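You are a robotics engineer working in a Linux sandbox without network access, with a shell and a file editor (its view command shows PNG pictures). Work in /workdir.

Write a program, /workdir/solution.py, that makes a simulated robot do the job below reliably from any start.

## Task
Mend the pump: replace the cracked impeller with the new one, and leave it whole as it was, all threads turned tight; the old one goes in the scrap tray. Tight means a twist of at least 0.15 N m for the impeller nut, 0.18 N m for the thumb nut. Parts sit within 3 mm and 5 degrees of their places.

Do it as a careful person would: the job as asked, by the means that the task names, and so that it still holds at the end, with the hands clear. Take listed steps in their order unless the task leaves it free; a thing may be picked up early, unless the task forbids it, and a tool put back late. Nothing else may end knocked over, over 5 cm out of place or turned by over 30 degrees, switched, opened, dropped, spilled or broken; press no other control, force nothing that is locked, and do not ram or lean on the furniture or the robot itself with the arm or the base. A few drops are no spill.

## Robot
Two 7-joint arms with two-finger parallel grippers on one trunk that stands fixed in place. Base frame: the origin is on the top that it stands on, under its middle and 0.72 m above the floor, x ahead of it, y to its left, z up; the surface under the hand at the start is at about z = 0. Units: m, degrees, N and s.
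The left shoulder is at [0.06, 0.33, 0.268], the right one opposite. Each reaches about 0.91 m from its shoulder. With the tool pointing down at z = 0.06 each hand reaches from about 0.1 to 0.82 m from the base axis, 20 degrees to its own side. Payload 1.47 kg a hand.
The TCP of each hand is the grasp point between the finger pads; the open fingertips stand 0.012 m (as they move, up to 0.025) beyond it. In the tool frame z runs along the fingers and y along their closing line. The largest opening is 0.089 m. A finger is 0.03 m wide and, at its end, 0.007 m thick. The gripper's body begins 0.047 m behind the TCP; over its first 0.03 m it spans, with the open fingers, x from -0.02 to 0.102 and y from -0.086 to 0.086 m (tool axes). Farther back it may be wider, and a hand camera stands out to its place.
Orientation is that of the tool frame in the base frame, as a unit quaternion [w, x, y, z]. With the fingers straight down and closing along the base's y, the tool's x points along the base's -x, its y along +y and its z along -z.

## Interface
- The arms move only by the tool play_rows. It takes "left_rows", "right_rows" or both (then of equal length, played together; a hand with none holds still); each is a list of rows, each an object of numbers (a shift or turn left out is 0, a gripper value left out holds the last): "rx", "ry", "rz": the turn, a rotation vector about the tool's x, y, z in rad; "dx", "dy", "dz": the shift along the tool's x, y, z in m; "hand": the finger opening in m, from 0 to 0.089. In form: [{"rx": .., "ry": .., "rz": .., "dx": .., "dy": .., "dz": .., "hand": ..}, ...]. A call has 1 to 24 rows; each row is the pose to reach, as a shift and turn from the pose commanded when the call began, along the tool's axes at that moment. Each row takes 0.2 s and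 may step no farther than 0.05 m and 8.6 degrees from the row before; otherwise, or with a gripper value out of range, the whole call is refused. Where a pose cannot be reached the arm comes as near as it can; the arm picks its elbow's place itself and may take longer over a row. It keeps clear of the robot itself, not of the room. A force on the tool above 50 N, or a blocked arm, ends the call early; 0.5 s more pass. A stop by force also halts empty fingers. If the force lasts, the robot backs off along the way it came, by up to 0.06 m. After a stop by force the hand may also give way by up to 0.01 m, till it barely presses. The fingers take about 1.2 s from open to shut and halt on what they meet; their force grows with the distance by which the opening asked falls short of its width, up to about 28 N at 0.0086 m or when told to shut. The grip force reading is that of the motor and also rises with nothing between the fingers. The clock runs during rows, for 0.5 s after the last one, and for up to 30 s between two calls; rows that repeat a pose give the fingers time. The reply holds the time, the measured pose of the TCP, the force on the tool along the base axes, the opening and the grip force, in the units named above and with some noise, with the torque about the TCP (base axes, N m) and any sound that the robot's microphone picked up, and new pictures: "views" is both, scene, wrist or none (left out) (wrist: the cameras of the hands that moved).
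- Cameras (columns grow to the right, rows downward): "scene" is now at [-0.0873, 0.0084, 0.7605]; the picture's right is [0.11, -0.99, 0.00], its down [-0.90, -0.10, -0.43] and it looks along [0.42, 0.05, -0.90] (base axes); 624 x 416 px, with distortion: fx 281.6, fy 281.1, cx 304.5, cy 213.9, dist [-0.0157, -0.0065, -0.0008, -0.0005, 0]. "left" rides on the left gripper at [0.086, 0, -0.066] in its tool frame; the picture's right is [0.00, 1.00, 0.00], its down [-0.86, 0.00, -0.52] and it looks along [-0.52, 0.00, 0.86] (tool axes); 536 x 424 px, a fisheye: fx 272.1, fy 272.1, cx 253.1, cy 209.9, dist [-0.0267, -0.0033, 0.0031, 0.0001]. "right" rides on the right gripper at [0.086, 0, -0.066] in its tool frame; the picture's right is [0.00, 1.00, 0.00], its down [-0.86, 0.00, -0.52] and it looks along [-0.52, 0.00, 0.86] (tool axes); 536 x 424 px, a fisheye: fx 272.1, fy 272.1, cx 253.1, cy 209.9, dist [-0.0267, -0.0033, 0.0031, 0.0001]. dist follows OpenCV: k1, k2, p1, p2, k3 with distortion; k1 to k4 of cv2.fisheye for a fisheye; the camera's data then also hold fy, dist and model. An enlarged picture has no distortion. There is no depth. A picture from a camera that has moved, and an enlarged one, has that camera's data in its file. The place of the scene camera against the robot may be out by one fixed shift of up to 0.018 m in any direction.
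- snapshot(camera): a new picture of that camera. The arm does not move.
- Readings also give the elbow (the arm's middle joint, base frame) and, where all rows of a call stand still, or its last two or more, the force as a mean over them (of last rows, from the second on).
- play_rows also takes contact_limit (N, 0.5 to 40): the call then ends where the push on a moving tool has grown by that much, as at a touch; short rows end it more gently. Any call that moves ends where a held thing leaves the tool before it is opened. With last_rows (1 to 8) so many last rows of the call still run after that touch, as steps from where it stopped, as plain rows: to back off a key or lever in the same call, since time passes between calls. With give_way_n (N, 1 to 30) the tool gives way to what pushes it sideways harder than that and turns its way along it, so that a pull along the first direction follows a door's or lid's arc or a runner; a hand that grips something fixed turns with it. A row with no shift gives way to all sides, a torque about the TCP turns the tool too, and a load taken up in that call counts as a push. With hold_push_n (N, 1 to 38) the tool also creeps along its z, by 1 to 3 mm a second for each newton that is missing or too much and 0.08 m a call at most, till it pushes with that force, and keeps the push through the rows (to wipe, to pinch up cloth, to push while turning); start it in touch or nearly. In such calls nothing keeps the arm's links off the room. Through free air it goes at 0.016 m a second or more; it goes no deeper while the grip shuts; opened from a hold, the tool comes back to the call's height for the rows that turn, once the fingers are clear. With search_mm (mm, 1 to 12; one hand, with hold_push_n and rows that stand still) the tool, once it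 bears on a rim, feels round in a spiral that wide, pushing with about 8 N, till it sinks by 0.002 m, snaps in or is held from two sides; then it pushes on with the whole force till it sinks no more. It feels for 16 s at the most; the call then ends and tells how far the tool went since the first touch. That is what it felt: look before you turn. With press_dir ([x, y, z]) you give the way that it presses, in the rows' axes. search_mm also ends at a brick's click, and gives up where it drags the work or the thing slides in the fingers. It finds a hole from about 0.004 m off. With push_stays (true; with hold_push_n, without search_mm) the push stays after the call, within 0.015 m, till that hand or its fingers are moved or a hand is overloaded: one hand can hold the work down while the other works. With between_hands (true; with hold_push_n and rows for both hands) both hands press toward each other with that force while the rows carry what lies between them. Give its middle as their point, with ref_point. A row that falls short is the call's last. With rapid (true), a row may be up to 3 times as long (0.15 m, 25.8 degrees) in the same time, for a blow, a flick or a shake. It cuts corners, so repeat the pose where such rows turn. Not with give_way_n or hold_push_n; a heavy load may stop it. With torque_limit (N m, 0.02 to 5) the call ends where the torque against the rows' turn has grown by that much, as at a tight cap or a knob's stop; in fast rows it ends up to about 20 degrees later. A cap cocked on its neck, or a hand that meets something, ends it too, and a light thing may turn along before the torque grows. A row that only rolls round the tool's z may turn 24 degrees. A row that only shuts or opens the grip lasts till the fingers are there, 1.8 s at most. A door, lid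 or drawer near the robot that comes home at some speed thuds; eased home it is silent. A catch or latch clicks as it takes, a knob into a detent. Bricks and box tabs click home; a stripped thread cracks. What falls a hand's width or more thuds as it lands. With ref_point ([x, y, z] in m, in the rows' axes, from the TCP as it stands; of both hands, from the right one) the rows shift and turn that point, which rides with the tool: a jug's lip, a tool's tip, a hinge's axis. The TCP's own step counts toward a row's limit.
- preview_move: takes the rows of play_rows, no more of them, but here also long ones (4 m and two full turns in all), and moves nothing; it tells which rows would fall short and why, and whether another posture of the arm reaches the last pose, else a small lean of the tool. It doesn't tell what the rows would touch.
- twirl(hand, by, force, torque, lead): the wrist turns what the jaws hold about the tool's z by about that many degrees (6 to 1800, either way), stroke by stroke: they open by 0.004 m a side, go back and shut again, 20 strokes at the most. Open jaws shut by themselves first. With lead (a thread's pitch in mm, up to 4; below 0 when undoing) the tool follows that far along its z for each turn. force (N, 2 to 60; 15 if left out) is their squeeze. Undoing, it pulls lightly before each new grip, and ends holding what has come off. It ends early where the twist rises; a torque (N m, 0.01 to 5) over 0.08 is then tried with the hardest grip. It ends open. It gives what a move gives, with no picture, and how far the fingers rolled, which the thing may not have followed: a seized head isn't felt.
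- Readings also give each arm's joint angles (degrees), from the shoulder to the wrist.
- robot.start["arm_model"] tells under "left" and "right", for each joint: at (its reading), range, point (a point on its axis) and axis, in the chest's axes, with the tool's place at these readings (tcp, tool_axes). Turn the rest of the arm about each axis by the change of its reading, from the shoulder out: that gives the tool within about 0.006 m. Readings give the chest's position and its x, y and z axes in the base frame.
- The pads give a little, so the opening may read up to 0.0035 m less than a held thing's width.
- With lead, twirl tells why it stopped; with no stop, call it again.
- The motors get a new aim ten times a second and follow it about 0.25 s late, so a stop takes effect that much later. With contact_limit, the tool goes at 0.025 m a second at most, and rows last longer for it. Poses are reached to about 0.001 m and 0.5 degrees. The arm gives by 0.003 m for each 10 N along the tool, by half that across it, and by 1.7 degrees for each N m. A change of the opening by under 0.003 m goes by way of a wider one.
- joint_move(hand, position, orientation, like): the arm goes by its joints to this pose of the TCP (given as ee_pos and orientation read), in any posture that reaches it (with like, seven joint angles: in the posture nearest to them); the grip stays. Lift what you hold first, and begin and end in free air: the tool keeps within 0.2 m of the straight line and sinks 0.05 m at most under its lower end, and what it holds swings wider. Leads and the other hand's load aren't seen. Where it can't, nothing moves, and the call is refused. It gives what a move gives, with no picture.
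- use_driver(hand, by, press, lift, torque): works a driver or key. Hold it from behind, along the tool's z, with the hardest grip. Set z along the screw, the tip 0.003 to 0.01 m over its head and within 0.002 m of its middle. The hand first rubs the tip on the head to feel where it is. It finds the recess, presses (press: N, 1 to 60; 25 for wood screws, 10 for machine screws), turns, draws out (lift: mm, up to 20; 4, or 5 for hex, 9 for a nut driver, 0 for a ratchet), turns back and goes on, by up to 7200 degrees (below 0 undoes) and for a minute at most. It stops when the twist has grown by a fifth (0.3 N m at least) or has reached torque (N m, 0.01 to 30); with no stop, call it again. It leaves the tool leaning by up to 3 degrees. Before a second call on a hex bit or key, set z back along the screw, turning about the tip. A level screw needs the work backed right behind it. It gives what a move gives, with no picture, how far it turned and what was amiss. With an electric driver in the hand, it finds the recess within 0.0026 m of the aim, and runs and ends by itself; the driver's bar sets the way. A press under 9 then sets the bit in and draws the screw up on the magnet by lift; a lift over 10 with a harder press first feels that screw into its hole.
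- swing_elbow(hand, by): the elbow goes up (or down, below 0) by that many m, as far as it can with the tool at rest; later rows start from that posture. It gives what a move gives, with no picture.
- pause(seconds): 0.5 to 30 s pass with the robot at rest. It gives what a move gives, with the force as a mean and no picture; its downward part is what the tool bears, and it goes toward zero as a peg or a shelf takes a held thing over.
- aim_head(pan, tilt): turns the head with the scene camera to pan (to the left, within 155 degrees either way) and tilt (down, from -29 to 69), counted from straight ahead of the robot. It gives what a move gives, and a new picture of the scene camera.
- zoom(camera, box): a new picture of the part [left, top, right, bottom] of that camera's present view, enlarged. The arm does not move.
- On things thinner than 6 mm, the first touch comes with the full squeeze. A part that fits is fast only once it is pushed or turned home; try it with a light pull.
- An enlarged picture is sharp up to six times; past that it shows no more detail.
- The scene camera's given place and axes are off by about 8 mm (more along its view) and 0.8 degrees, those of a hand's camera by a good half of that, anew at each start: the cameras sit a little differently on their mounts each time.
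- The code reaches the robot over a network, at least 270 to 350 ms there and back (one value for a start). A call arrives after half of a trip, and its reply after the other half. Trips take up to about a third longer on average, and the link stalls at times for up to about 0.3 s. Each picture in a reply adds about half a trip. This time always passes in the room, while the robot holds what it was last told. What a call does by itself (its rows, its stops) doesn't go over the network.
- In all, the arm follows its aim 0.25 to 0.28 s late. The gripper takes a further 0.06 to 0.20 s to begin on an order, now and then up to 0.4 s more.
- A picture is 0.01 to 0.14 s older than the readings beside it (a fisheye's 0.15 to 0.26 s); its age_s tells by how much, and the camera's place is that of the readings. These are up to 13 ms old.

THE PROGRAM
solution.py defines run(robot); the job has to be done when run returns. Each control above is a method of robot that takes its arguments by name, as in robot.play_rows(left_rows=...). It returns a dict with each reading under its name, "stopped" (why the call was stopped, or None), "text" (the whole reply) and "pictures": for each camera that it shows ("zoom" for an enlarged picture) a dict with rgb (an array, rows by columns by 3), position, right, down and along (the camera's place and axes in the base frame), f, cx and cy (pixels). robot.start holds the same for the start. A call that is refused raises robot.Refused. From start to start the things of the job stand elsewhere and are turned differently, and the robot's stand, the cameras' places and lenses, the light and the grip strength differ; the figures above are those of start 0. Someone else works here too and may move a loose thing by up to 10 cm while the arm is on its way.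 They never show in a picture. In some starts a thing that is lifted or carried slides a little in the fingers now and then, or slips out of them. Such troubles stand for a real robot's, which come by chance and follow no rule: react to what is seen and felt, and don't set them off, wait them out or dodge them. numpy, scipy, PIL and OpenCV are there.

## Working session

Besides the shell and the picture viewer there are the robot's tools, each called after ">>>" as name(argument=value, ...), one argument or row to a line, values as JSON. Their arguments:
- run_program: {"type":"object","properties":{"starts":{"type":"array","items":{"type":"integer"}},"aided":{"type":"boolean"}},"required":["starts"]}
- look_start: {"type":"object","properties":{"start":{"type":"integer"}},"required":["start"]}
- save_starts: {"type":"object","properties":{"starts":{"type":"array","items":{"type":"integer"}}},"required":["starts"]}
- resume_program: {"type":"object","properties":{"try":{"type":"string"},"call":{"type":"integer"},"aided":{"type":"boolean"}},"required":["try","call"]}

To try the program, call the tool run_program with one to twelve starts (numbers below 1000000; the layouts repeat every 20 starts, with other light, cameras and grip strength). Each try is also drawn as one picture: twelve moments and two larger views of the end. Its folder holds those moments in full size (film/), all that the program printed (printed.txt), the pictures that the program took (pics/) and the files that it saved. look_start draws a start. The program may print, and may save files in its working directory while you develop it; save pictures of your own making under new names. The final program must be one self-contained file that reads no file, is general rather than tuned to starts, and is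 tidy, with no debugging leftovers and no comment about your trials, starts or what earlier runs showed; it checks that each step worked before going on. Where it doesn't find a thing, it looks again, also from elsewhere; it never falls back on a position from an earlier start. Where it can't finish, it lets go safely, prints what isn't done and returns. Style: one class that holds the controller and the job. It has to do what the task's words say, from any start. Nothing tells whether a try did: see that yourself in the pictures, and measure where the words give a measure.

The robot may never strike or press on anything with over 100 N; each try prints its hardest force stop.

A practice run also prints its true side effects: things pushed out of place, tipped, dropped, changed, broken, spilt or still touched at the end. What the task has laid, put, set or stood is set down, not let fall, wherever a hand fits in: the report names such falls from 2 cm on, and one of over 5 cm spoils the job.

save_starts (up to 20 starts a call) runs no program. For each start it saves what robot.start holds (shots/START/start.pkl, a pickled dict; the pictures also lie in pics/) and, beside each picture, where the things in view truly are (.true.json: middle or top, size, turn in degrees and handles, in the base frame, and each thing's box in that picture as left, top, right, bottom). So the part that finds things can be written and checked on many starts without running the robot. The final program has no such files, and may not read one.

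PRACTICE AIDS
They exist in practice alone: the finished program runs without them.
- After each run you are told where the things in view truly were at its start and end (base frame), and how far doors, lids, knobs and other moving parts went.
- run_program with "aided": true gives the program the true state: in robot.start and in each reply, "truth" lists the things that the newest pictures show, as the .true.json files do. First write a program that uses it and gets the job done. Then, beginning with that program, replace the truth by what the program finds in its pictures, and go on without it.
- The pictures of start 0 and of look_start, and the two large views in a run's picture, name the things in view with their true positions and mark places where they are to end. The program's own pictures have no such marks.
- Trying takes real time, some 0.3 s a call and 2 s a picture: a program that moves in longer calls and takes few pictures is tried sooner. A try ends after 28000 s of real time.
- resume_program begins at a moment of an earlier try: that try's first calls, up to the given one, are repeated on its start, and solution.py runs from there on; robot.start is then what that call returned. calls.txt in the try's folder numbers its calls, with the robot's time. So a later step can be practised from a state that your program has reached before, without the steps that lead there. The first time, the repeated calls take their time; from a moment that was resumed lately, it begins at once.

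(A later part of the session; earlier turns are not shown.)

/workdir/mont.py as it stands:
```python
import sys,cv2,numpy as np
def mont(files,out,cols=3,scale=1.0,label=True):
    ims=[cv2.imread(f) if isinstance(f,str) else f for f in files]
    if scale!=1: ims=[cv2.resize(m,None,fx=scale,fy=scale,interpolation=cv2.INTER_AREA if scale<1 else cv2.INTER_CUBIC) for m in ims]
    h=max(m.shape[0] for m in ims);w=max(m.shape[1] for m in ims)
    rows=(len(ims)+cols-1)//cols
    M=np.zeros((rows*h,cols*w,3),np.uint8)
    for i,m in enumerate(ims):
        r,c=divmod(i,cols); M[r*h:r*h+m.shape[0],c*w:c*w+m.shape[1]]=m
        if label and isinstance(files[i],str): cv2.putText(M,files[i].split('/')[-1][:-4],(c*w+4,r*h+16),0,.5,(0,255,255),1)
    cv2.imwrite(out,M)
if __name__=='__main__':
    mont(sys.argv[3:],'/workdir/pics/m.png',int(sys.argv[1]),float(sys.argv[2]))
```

View /workdir/pics/m.png

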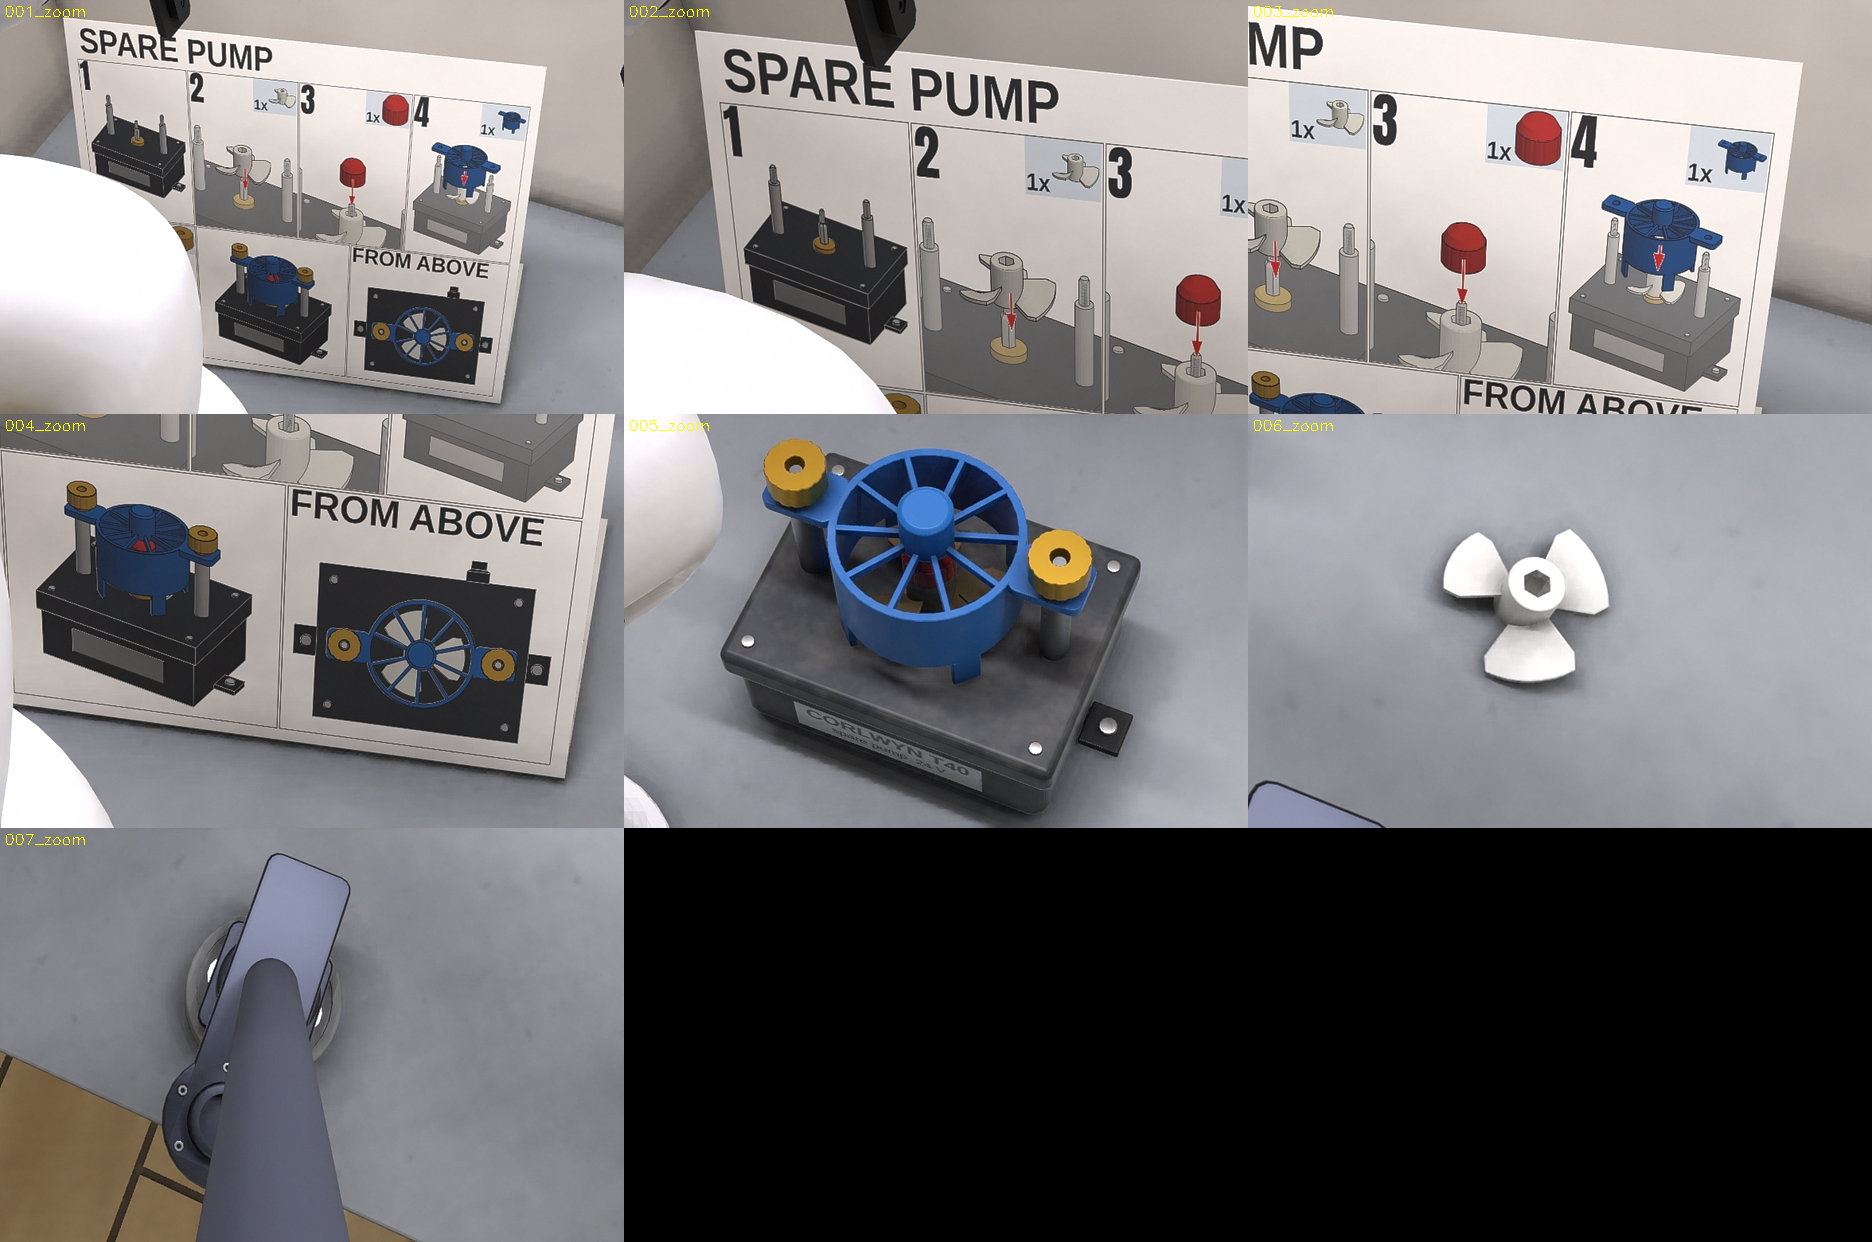

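View /workdir/runs/003_start10/film.png

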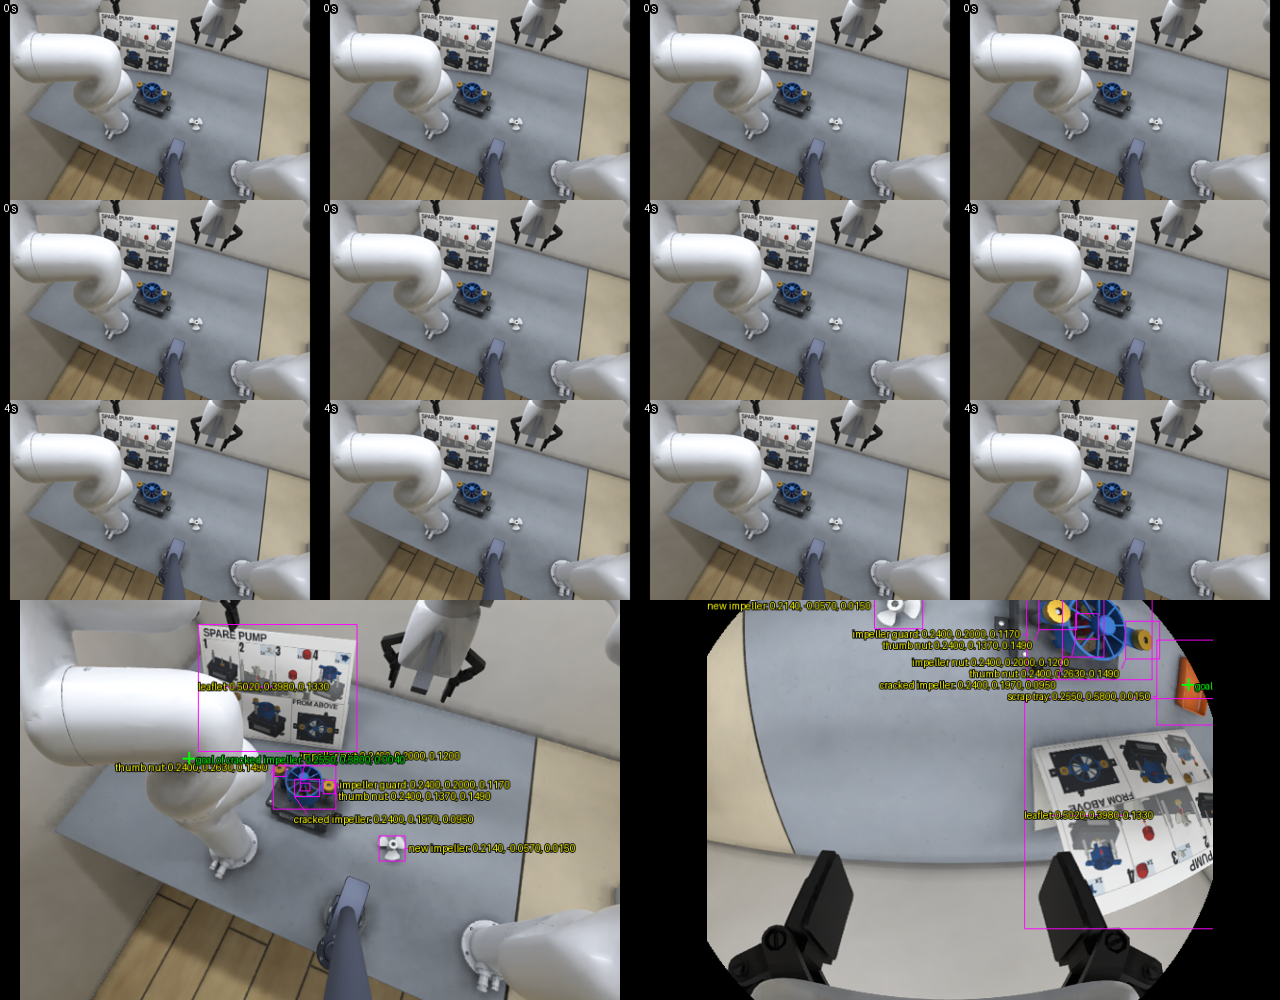

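```bash
cd /workdir; cat > lib.py <<'E'
import numpy as np, cv2, pickle
from scipy.spatial.transform import Rotation as Rot
np.set_printoptions(precision=4,suppress=True,linewidth=200)
def quat2R(q): return Rot.from_quat([q[1],q[2],q[3],q[0]]).as_matrix()
def R2quat(R):
    q=Rot.from_matrix(R).as_quat(); return [float(q[3]),float(q[0]),float(q[1]),float(q[2])]
def down(yaw,tilt=0):
    """tool down, tool x (camera side) pointing at heading yaw (deg)"""
    a=np.radians(yaw); x=np.array([np.cos(a),np.sin(a),0]); z=np.array([0,0,-1.])
    R=np.column_stack([x,np.cross(z,x),z])
    return R@Rot.from_rotvec([0,np.radians(tilt),0]).as_matrix()
def project(pic,P):
    P=np.atleast_2d(P)-pic['position']
    x,y,z=P@pic['right'],P@pic['down'],P@pic['along']
    fy=pic.get('fy',pic['f']); d=pic.get('dist')
    if pic.get('model')=='fisheye':
        r=np.hypot(x,y)+1e-12; t=np.arctan2(r,z); td=t*(1+d[0]*t**2+d[1]*t**4+d[2]*t**6+d[3]*t**8)
        a,b=x/r*td,y/r*td
    else:
        a,b=x/z,y/z
        if d is not None:
            r2=a*a+b*b; k=1+d[0]*r2+d[1]*r2**2+d[4]*r2**3
            a,b=a*k+2*d[2]*a*b+d[3]*(r2+2*a*a), b*k+d[2]*(r2+2*b*b)+2*d[3]*a*b
    return np.column_stack([pic['cx']+pic['f']*a,pic['cy']+fy*b])
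class Dev:
    def __init__(s,robot):
        s.r=robot; s.st=dict(robot.start); s.n=0; s.log=[]
    def call(s,name,quiet=False,**k):
        try: r=getattr(s.r,name)(**k)
        except s.r.Refused as e:
            print('REFUSED',name,e); return None
        s.n+=1
        for a,b in r.items():
            if a not in('pictures','text'): s.st[a]=b
        known=('time_s','left_','right_','chest','head pan')
        extra=[l for l in r['text'].split('\n') if not l.startswith(known)]
        kk={a:b for a,b in k.items() if 'rows' not in a}
        if not quiet: print(f'[{s.n}] t={s.st["time_s"]}',name,kk,'stopped=',r.get('stopped'),extra)
        if r.get('pictures'):
            s.log.append(dict(n=s.n,st={a:b for a,b in s.st.items() if a not in('pictures','text')},pictures=r['pictures']))
        return r
    def save(s): pickle.dump(s.log,open('log.pkl','wb'))
    def pose(s,h): return np.array(s.st[h+'_ee_pos']),quat2R(s.st[h+'_orientation'])
    def show(s,h,tag=''):
        p,R=s.pose(h)
        print('    ',tag,h,p,'yaw %.1f'%np.degrees(np.arctan2(R[1,0],R[0,0])),'z',R[:2,2],'F',s.st[h+'_ft_force'],'T',s.st[h+'_ft_torque'],'gap',s.st[h+'_finger_gap'],s.st[h+'_gripper_force'],'q',s.st[h+'_joint angles'])
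    def rows(s,h,p,R=None,hand=None,step=0.04,rstep=8,hold=0):
        p0,R0=s.pose(h)
        d=R0.T@(np.array(p)-p0); rv=np.zeros(3) if R is None else Rot.from_matrix(R0.T@R).as_rotvec()
        n=int(max(1,np.ceil(np.linalg.norm(d)/step),np.ceil(np.degrees(np.linalg.norm(rv))/rstep)))
        out=[]
        for i in list(range(1,n+1))+[n]*hold:
            row=dict(zip(('dx','dy','dz','rx','ry','rz'),map(float,np.r_[d,rv]*i/n)))
            if hand is not None: row['hand']=hand
            out.append(row)
        return out
    def move(s,h,p,R=None,hand=None,step=0.04,rstep=8,hold=0,**k):
        for _ in range(6):
            rows=s.rows(h,p,R,hand,step,rstep,hold)
            r=s.call('play_rows',**{h+'_rows':rows[:24]},**(k if len(rows)<=24 else {a:b for a,b in k.items() if a!='views'}))
            s.show(h)
            if len(rows)<=24 or r is None or r['stopped']: return r
    def play(s,h,rows,**k):
        r=s.call('play_rows',**{h+'_rows':rows},**k); s.show(h); return r
    def grip(s,h,w,**k): return s.play(h,[{'hand':w}],**k)
    def cam(s,h):
        p,R=s.pose(h)
        if not hasattr(s,'intr'): s.intr={}
        if h not in s.intr:
            pic=s.r.start['pictures'].get(h) or s.call('snapshot',camera=h)['pictures'][h]
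            s.intr[h]={k:v for k,v in pic.items() if k!='rgb'}
        c=dict(s.intr[h]); c.update(position=p+R@[.086,0,-.066],right=R@[0,1,0],down=R@[-.856,0,-.517],along=R@[-.517,0,.856]); return c
    def zoom_at(s,h,P,rad):
        P=np.array(P); uv=project(s.cam(h),P+rad*np.r_[np.eye(3),-np.eye(3)])
        c=uv.mean(0); w=np.abs(uv-c).max()
        box=[max(0,c[0]-w),max(0,c[1]-w),min(536,c[0]+w),min(424,c[1]+w)]
        r=s.call('zoom',camera=h,box=[int(round(b)) for b in box])
        return r and r['pictures']['zoom']
E
cat > solution.py <<'E'
import sys; sys.path.insert(0,'/workdir')
from lib import *
def run(robot):
    d=Dev(robot)
    T={t['name']:t for t in robot.start['truth']}
    c=np.array(T['impeller guard']['centre'])
    h='right'
    d.move(h,[0.33,-0.05,0.35],down(180,50),views='both')
    d.move(h,[0.33,-0.05,0.40],down(180,100),views='both')
    d.call('aim_head',pan=-60,tilt=69)
    d.call('snapshot',camera=h)
    d.call('aim_head',pan=20,tilt=69)
    d.move(h,[0.33,-0.05,0.35],down(180,0))
    d.move(h,[c[0],c[1],0.25],down(-110),views='both')
    d.zoom_at(h,c+[0,0,.03],.09)
    d.move(h,[c[0],c[1],0.21],down(-20),views='both')
    d.zoom_at(h,c+[0,0,.03],.09)
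    d.zoom_at(h,c+[0,0.063,.035],.025)
    d.zoom_at(h,c+[0,-0.063,.035],.025)
    d.zoom_at(h,c+[0,0,.035],.025)
    d.save()
E
```

```text
(no output)
```

>>> run_program(
  starts=[10],
  aided=true,
)

```text
start 10: the program ran to its end; ended at 22 s after 13 calls; force stops 0; side effects: none; picture: runs/004_start10/film.png
truly, at the start (base frame, m): new impeller middle [0.214, -0.057, 0.015], turned -42.0 degrees; impeller guard middle [0.24, 0.2, 0.117], turned -90.0 degrees; impeller nut middle [0.24, 0.2, 0.12], turned -90.0 degrees; thumb nut middle [0.24, 0.263, 0.149], turned -90.0 degrees; thumb nut middle [0.24, 0.137, 0.149], turned -90.0 degrees; cracked impeller middle [0.24, 0.197, 0.095], turned -90.0 degrees; pump scrap top [0.255, 0.58, 0.004], turned -90.0 degrees; leaflet middle [0.502, 0.398, 0.133], turned -78.0 degrees; scrap tray middle [0.255, 0.58, 0.015], turned -90.0 degrees
truly, at the end (base frame, m): new impeller middle [0.214, -0.057, 0.015], turned -42.0 degrees; impeller guard middle [0.24, 0.2, 0.117], turned -90.0 degrees; impeller nut middle [0.24, 0.2, 0.12], turned -90.0 degrees; thumb nut middle [0.24, 0.263, 0.149], turned -90.0 degrees; thumb nut middle [0.24, 0.137, 0.149], turned -90.0 degrees; cracked impeller middle [0.24, 0.197, 0.095], turned -90.0 degrees; pump scrap top [0.255, 0.58, 0.004], turned -90.0 degrees; leaflet middle [0.502, 0.398, 0.133], turned -78.0 degrees; scrap tray middle [0.255, 0.58, 0.015], turned -90.0 degrees
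right joints allow a turn about the tool's z of: [330.0, -30.0]"]
      right [ 0.3293 -0.0493  0.3515] yaw -179.5 z [-0.7638  0.0019] F [-0.9, 0.2, 0.7] T [0.0, 0.03, 0.03] gap 0.0888 0.0 q [29.5, 15.6, -0.1, 83.6, 26.9, 123.5, -144.7]
[2] t=4.7 play_rows {'views': 'both'} stopped= None ["right joints allow a turn about the tool's z of: [190.0, -50.0]"]
      right [ 0.331  -0.0512  0.3993] yaw 1.4 z [-0.9849 -0.001 ] F [-0.1, 0.2, 0.6] T [0.01, -0.08, 0.0] gap 0.0888 0.0 q [21.8, 37.7, 1.2, 76.3, 60.8, 154.0, -125.0]
[3] t=7.2 aim_head {'pan': -60, 'tilt': 69} stopped= None []
[4] t=7.2 snapshot {'camera': 'right'} stopped= None ['taken']
[5] t=10.1 aim_head {'pan': 20, 'tilt': 69} stopped= None []
[6] t=13.6 play_rows {} stopped= None ["right joints allow a turn about the tool's z of: [360.0, -40.0]"]
      right [ 0.3293 -0.0485  0.3496] yaw 180.0 z [0.    0.004] F [0.4, 0.1, -0.5] T [0.05, 0.01, -0.01] gap 0.0888 0.0 q [38.4, -17.4, 6.5, 114.6, 2.2, 82.5, -135.7]
[7] t=16.2 play_rows {'views': 'both'} stopped= None ['right hand out of reach, approached as far as the arm can: row 9 (row 9: the arm would meet the other arm; short by 0.006 m and 2.0 degrees)', "right joints allow a turn about the tool's z of: [0.0, 0.0]"]
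      right [0.2447 0.1944 0.2543] yaw -111.6 z [-0.0044 -0.0006] F [0.0, 0.8, -0.3] T [0.0, 0.02, 0.02] gap 0.0888 0.0 q [52.8, 16.9, 20.8, 92.3, -6.0, 72.1, -173.7]
[8] t=16.2 zoom {'camera': 'right', 'box': [140, 74, 382, 315]} stopped= None ['1.84 times; it has an f, cx and cy of its own']
[9] t=19.8 play_rows {'views': 'both'} stopped= None ['right hand out of reach, approached as far as the arm can: row 6 (row 6: joint 7 at its end (1 is at the shoulder); short by 0.003 m and 6.0 degrees)', "right joints allow a turn about the tool's z of: [30.0, 0.0]"]
      right [0.2392 0.196  0.2319] yaw -72.0 z [ 0.0037 -0.0051] F [-0.7, -0.3, 0.1] T [0.02, 0.04, -0.01] gap 0.0888 0.0 q [21.5, 85.5, 117.6, 89.0, -85.5, 117.8, -175.3]
[10] t=19.8 zoom {'camera': 'right', 'box': [112, 73, 389, 350]} stopped= None ['1.55 times; it has an f, cx and cy of its own']
[11] t=19.8 zoom {'camera': 'right', 'box': [193, 247, 257, 311]} stopped= None ['7.35 times; it has an f, cx and cy of its own']
[12] t=19.8 zoom {'camera': 'right', 'box': [242, 75, 329, 162]} stopped= None ['5.11 times; it has an f, cx and cy of its own']
[13] t=19.8 zoom {'camera': 'right', 'box': [212, 174, 289, 251]} stopped= None ['6.86 times; it has an f, cx and cy of its own']
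```

```bash
cd /workdir; R=runs/004_start10/pics; ls $R | grep png | tr '\n' ' '; python3 mont.py 3 1 $R/001_right.png $R/002_right.png $R/004_right.png $R/007_scene.png $R/007_right.png $R/008_zoom.png $R/009_scene.png $R/010_zoom.png $R/012_zoom.png
```

```text
000_left.png 000_right.png 000_scene.png 001_right.png 001_scene.png 002_right.png 002_scene.png 003_scene.png 004_right.png 005_scene.png 007_right.png 007_scene.png 008_zoom.png 009_right.png 009_scene.png 010_zoom.png 011_zoom.png 012_zoom.png 013_zoom.png 
```

View /workdir/pics/m.png

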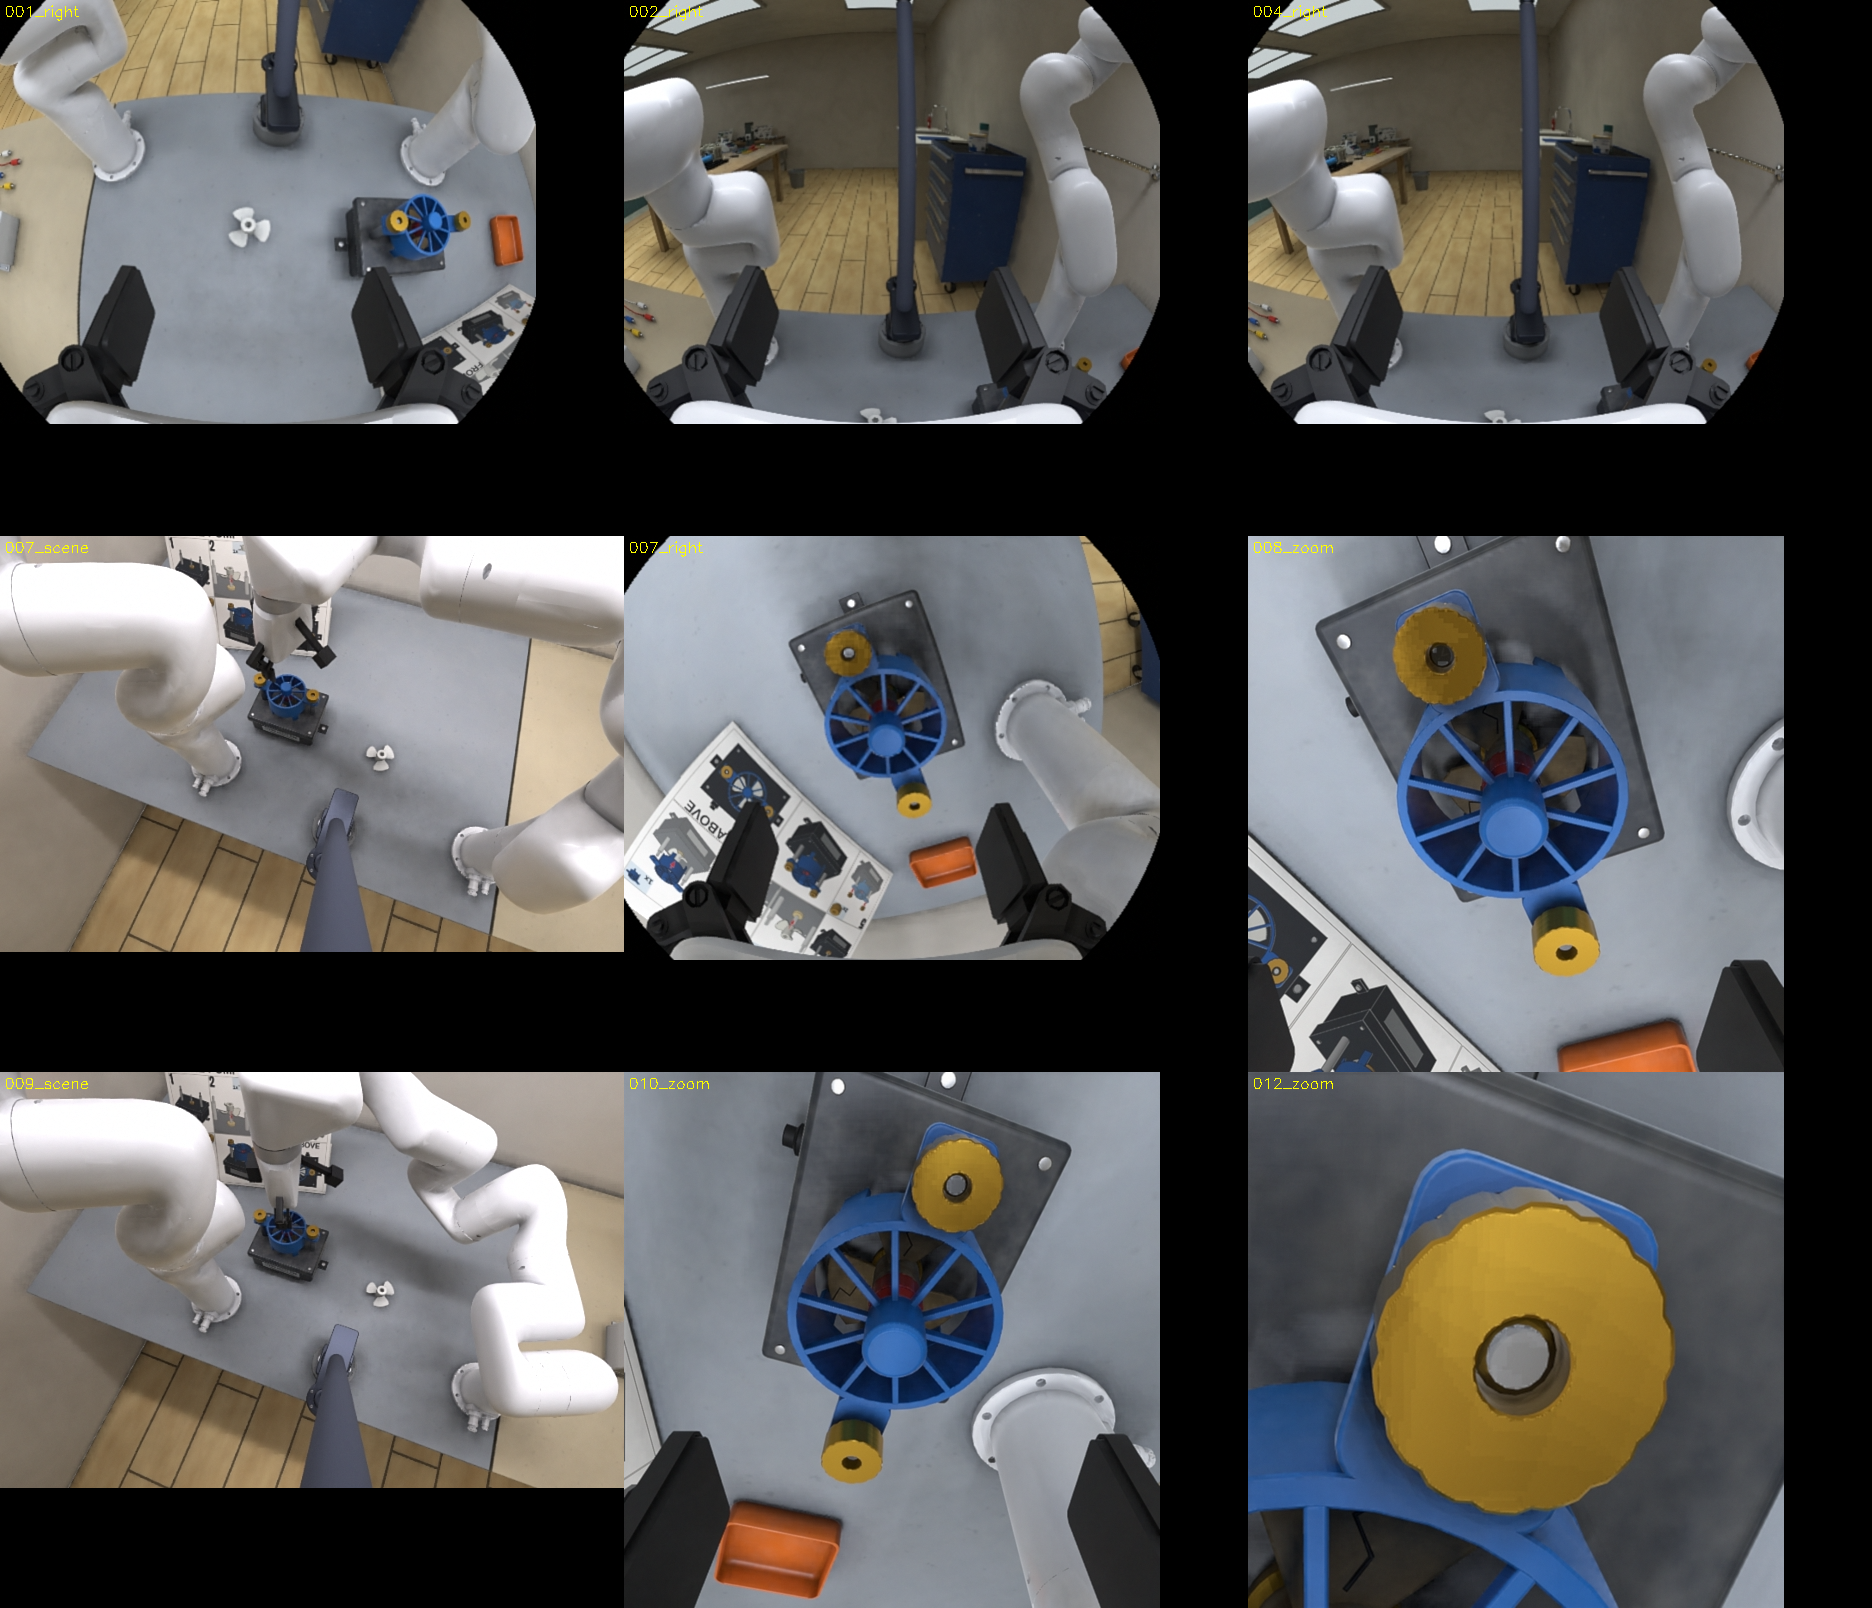

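```bash
cd /workdir; cat >> lib.py <<'E'

from scipy.optimize import least_squares
def fk(m,q,chest=np.array([0,0,.268])):
    R=np.eye(3); t=np.zeros(3); pts=[]
    for a,p,q0,qq in zip(m['axis'],m['point'],m['at'],q):
        a=np.array(a)/np.linalg.norm(a); p=np.array(p); pts.append(R@p+t+chest)
        Rj=Rot.from_rotvec(a*np.radians(qq-q0)).as_matrix()
        t=t+R@(p-Rj@p); R=R@Rj
    return R@m['tcp']+t+chest, R@np.array(m['tool_axes']).T, pts
def ik(m,p,R):
    sh=m['point'][0]; head=np.degrees(np.arctan2(p[1]-sh[1],p[0]-sh[0])); sg=m['axis'][0][2]
    yaw=np.degrees(np.arctan2(R[1,0],R[0,0]))
    q0=np.array([sg*head,0,0,60,0,60,sg*((head-yaw+180)%360-180)])
    def f(q):
        a,B,_=fk(m,q); return np.r_[(a-p)*10,Rot.from_matrix(B@R.T).as_rotvec(),q[2]*1e-2]
    return least_squares(f,q0).x
def jm(d,h,p,R):
    q=ik(d.model[h],np.array(p),R); print('like',q)
    r=d.call('joint_move',hand=h,position=[float(x) for x in p],orientation=R2quat(R),like=[float(x) for x in q]); d.show(h); return r
def ray(pic,uv):
    uv=np.atleast_2d(uv).astype(float); fy=pic.get('fy',pic['f']); K=np.array([[pic['f'],0,pic['cx']],[0,fy,pic['cy']],[0,0,1]])
    if pic.get('model')=='fisheye': ab=cv2.fisheye.undistortPoints(uv[:,None],K,np.array(pic['dist']))[:,0]
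    else: ab=cv2.undistortPoints(uv[:,None],K,np.array(pic.get('dist',[0]*5),float))[:,0]
    return ab[:,:1]*pic['right']+ab[:,1:]*pic['down']+pic['along']
def onz(pic,uv,z):
    r=ray(pic,uv); return pic['position']+r*((z-pic['position'][2])/r[:,2:])
def ortho(pic,c,half,res,z,yaw=0):
    g=np.arange(-half,half+res/2,res); X,Y=np.meshgrid(g,-g); a=np.radians(yaw)
    P=np.stack([c[0]+X*np.cos(a)-Y*np.sin(a),c[1]+X*np.sin(a)+Y*np.cos(a),X*0+z],-1)
    uv=project(pic,P.reshape(-1,3)).reshape(*X.shape,2).astype(np.float32)
    return cv2.remap(pic['rgb'],uv,None,cv2.INTER_LINEAR)
import json
def loadpic(f):
    p={k:(np.array(v) if isinstance(v,list) else v) for k,v in json.load(open(f[:-4]+'.json')).items()}
    p['rgb']=cv2.imread(f)[:,:,::-1].copy(); return p
E
python3 - <<'E'
from lib import *
from mont import mont
ims=[]
for i in [0,10,15,16,14,17]:
    s=pickle.load(open(f'shots/{i}/start.pkl','rb'))
    if i==0:
        for h in ['left','right']:
            for p in [[.24,.263,.15],[.17,.113,.1],[.17,.113,.25],[.3,0,.02]]:
                q=ik(s['arm_model'][h],np.array(p),down(0)); print(h,p,q,fk(s['arm_model'][h],q)[2][3])
    im=ortho(s['pictures']['scene'],[.2,0],.9,.003,0)[:,:,::-1].copy()
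    for x in np.arange(-.6,1.11,.1):
        for y in np.arange(-.9,.91,.1): cv2.circle(im,(int((x+.7)/.003),int((.9-y)/.003)),1 if abs(x)>.01 and abs(y)>.01 else 2,(0,0,255),-1)
    ims.append(im)
mont(ims,'pics/m.png',3)
E
```

```text
left [0.24, 0.263, 0.15] [ 20.4232 -60.6813   0.     173.3646  -0.0014  67.3268  20.4249] [-0.1553  0.4102  0.4573]
left [0.17, 0.113, 0.1] [ 63.1227 -35.6153   0.     171.14     0.0002  44.4854  63.1241] [0.0022 0.4441 0.5368]
left [0.17, 0.113, 0.25] [ 63.1219 -48.2824  -0.     151.9257  -0.002   76.3669  63.124 ] [-0.0231  0.4939  0.5023]
left [0.3, 0, 0.02] [ 53.9747  12.5247   0.     142.0118   0.0015  25.4736  53.9759] [0.1276 0.2371 0.5426]
right [0.24, 0.263, 0.15] [73.1208 33.0572 -0.     84.2465 -0.0022 62.7048 73.1176] [ 0.1192 -0.135   0.4849]
right [0.17, 0.113, 0.1] [ 76.0617   8.3138  -0.     129.8782  -0.0066  41.8165  76.0604] [ 0.0827 -0.2385  0.5503]
right [0.17, 0.113, 0.25] [ 76.0623  -3.2678  -0.     116.9882  -0.0059  66.288   76.0599] [ 0.0686 -0.2953  0.5635]
right [0.3, 0, 0.02] [ 53.9784  12.5197   0.     142.0231  -0.0087  25.4657  53.979 ] [ 0.1275 -0.2372  0.5426]
```

View /workdir/pics/m.png

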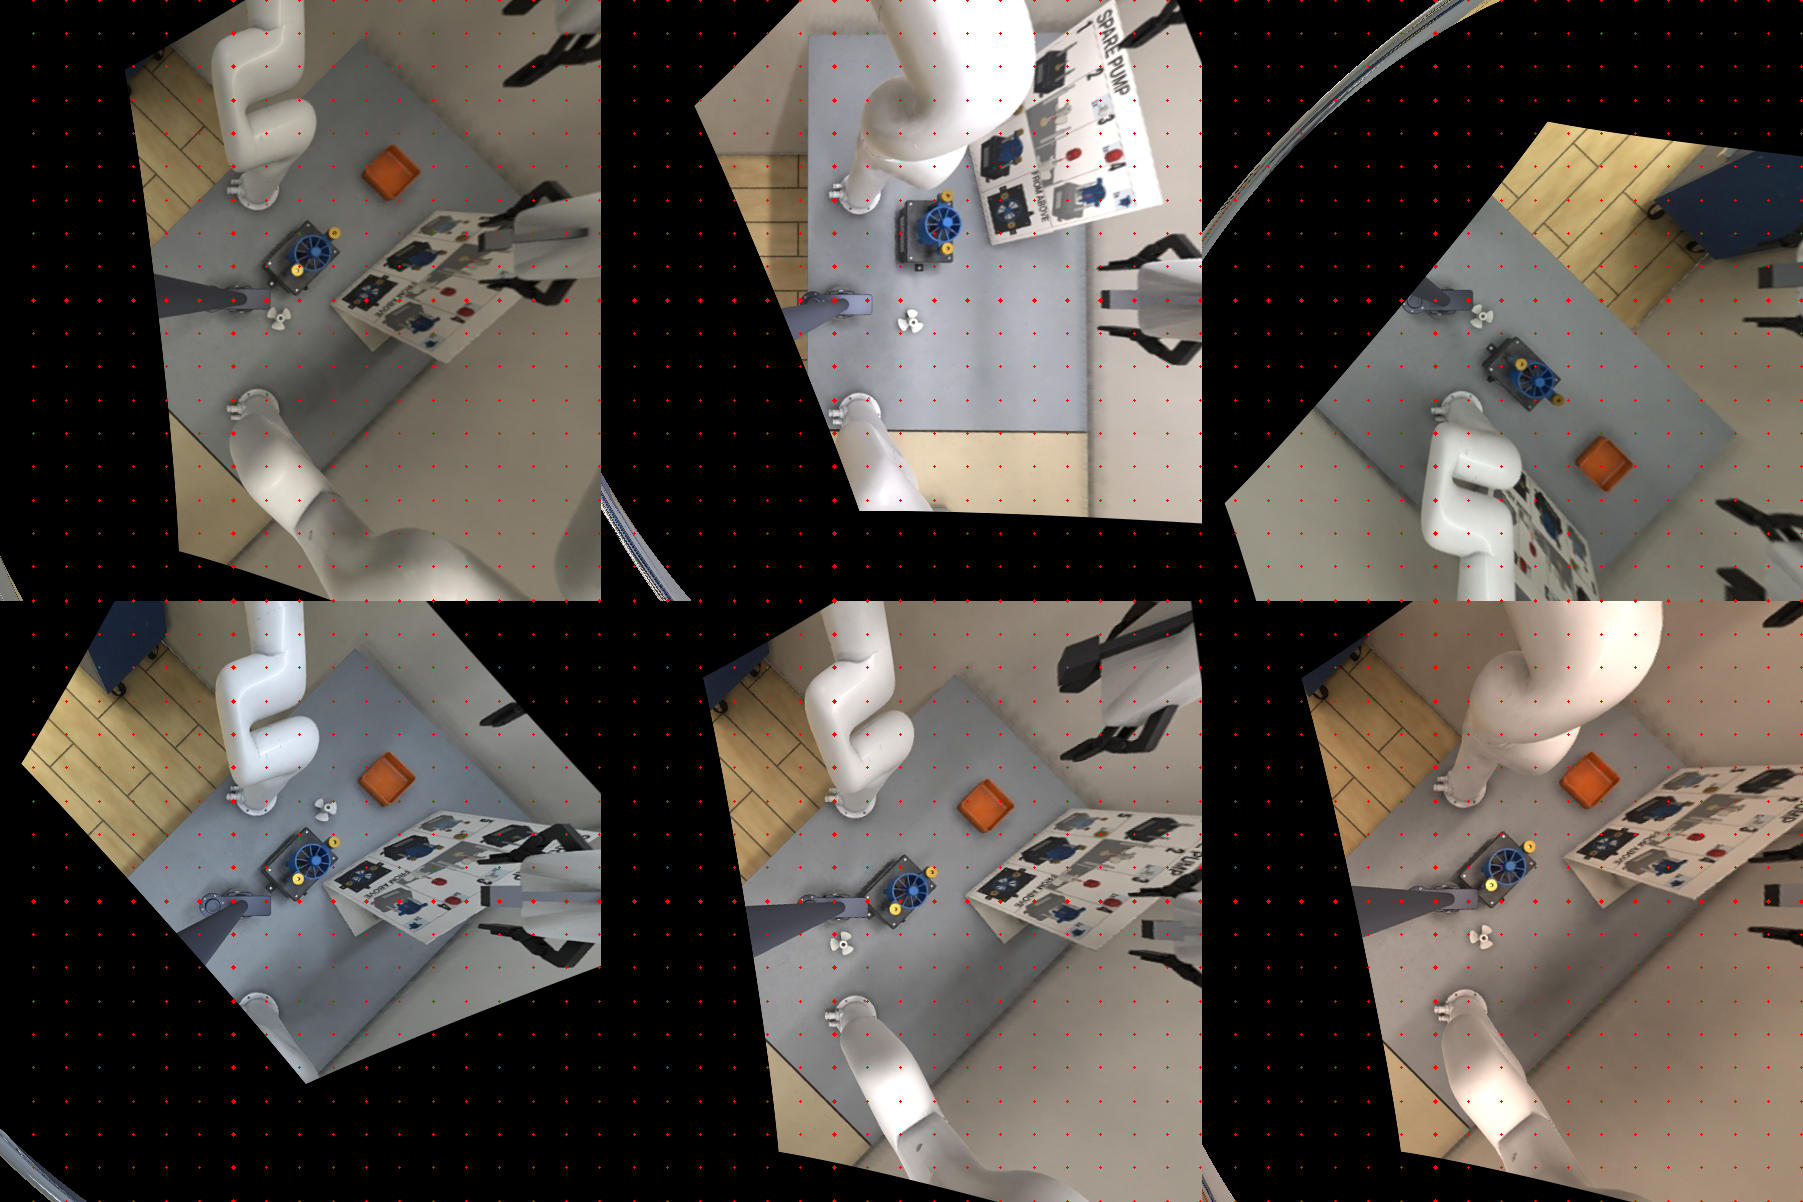

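```bash
cd /workdir; cat > solution.py <<'E'
import sys,time; sys.path.insert(0,'/workdir')
from lib import *
def run(robot):
    d=Dev(robot); d.model=robot.start['arm_model']
    print(robot.start['truth'][:3])
    c=np.array([0.2758,0.1485]); u=np.array([1,1])/2**.5
    A=c+u*.063; B=c-u*.063
    h='right'
    jm(d,'left',[.06+.33*.5,.33+.33*.866,.5],down(60))
    jm(d,h,[B[0],B[1],0.25],down(70))
    d.move(h,[*B,.2],down(70),hand=.045)
    d.move(h,[*B,.167],down(70),step=.01)
    d.move(h,[*B,.167],down(70),views='both')
    d.zoom_at(h,[*B,.155],.04)
    d.grip(h,.02)
    d.zoom_at(h,[*B,.155],.04)
    for i in range(8):
        t=time.time()
        r=d.call('twirl',hand=h,by=-360,lead=-1.5,force=25); d.show(h); print('real',time.time()-t)
        r2=d.zoom_at(h,[*B,.155],.04)
        print([ (t['centre'],t['yaw'],t['foot_top_z']) for t in d.st['truth'] if t['name']=='thumb nut'])
        if d.st[h+'_finger_gap']<.03: break
    d.save()
E
```

```text
(no output)
```

>>> run_program(
  starts=[3],
  aided=true,
)

```text
start 3: the program ran to its end; ended at 339 s after 24 calls; force stops 0; side effects: pump thumb1 is still touched; picture: runs/005_start3/film.png
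truly, at the start (base frame, m): new impeller middle [0.245, -0.116, 0.015], turned -5.0 degrees; impeller guard middle [0.276, 0.148, 0.117], turned -135.0 degrees; impeller nut middle [0.276, 0.148, 0.12], turned -135.0 degrees; thumb nut middle [0.32, 0.193, 0.149], turned -135.0 degrees; thumb nut middle [0.231, 0.104, 0.149], turned -135.0 degrees; cracked impeller middle [0.274, 0.147, 0.095], turned -135.0 degrees; pump scrap top [0.555, 0.407, 0.004], turned -135.0 degrees; leaflet middle [0.64, 0.053, 0.133], turned -118.0 degrees; scrap tray middle [0.555, 0.407, 0.015], turned -135.0 degrees
truly, at the end (base frame, m): new impeller middle [0.245, -0.116, 0.015], turned -5.0 degrees; impeller guard middle [0.276, 0.148, 0.117], turned -135.0 degrees; impeller nut middle [0.276, 0.148, 0.12], turned -135.0 degrees; thumb nut middle [0.32, 0.193, 0.149], turned -135.0 degrees; thumb nut middle [0.231, 0.104, 0.163], turned -172.0 degrees; cracked impeller middle [0.274, 0.147, 0.095], turned -135.0 degrees; pump scrap top [0.555, 0.407, 0.004], turned -135.0 degrees; leaflet middle [0.64, 0.053, 0.133], turned -118.0 degrees
[([0.32, 0.193, 0.149], -135.0, [0.14, 0.159]), ([0.231, 0.104, 0.155], -130.0, [0.145, 0.164])]
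[17] t=204.2 twirl {'hand': 'right', 'by': -360, 'lead': -1.5, 'force': 25} stopped= None ['fingers rolled: -360.0', 'strokes: 4']
      right [0.2316 0.1045 0.1727] yaw 70.6 z [-0.0183  0.0189] F [0.1, -1.0, -0.9] T [0.02, 0.01, 0.03] gap 0.0415 0.0 q [35.2, 3.2, 33.1, 123.5, -0.5, 53.2, -2.1]
real 42.1146764755249
[18] t=204.2 zoom {'camera': 'right', 'box': [164, 190, 343, 369]} stopped= None ['2.49 times; it has an f, cx and cy of its own']
[([0.32, 0.193, 0.149], -135.0, [0.14, 0.159]), ([0.231, 0.104, 0.156], -127.0, [0.146, 0.165])]
[19] t=243.5 twirl {'hand': 'right', 'by': -360, 'lead': -1.5, 'force': 25} stopped= None ['fingers rolled: -360.0', 'strokes: 4']
      right [0.2305 0.1037 0.1731] yaw 71.1 z [-0.0151  0.0212] F [0.7, -0.7, 0.6] T [-0.02, 0.0, 0.02] gap 0.0415 0.0 q [34.7, 2.8, 33.7, 123.8, -0.4, 53.1, -2.6]
real 43.01293206214905
[20] t=243.5 zoom {'camera': 'right', 'box': [165, 188, 345, 367]} stopped= None ['2.48 times; it has an f, cx and cy of its own']
[([0.32, 0.193, 0.149], -135.0, [0.14, 0.159]), ([0.231, 0.104, 0.157], -124.0, [0.148, 0.167])]
[21] t=285.1 twirl {'hand': 'right', 'by': -360, 'lead': -1.5, 'force': 25} stopped= it turns too hard, or the strokes slip, at about 0.52 N m ['fingers rolled: -177.0', 'strokes: 5', 'stopped: it turns too hard, or the strokes slip, at about 0.52 N m']
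      right [0.2309 0.1032 0.1733] yaw 42.5 z [-0.0025  0.0119] F [0.3, 0.0, 0.0] T [-0.01, 0.0, -0.01] gap 0.0415 0.0 q [35.6, 2.9, 33.0, 123.7, -1.5, 53.3, 27.1]
real 44.5186288356781
[22] t=285.1 zoom {'camera': 'right', 'box': [172, 195, 334, 358]} stopped= None ['2.83 times; it has an f, cx and cy of its own']
[([0.32, 0.193, 0.149], -135.0, [0.14, 0.159]), ([0.231, 0.104, 0.157], 24.0, [0.148, 0.167])]
[23] t=338.8 twirl {'hand': 'right', 'by': -360, 'lead': -1.5, 'force': 25} stopped= it has come off its thread and is still held ['fingers rolled: -356.0', 'strokes: 6', 'stopped: it has come off its thread and is still held']
      right [0.2311 0.1035 0.1795] yaw 38.3 z [-0.0103  0.0113] F [0.2, 0.2, -0.1] T [0.01, 0.01, -0.02] gap 0.028 27.6 q [35.4, 2.5, 33.0, 122.9, -0.7, 54.5, 30.6]
real 58.624794721603394
[24] t=338.8 zoom {'camera': 'right', 'box': [177, 191, 330, 344]} stopped= None ['3.08 times; it has an f, cx and cy of its own']
[([0.32, 0.193, 0.149], -135.0, [0.14, 0.159]), ([0.231, 0.104, 0.163], -172.0, [0.153, 0.172])]
```

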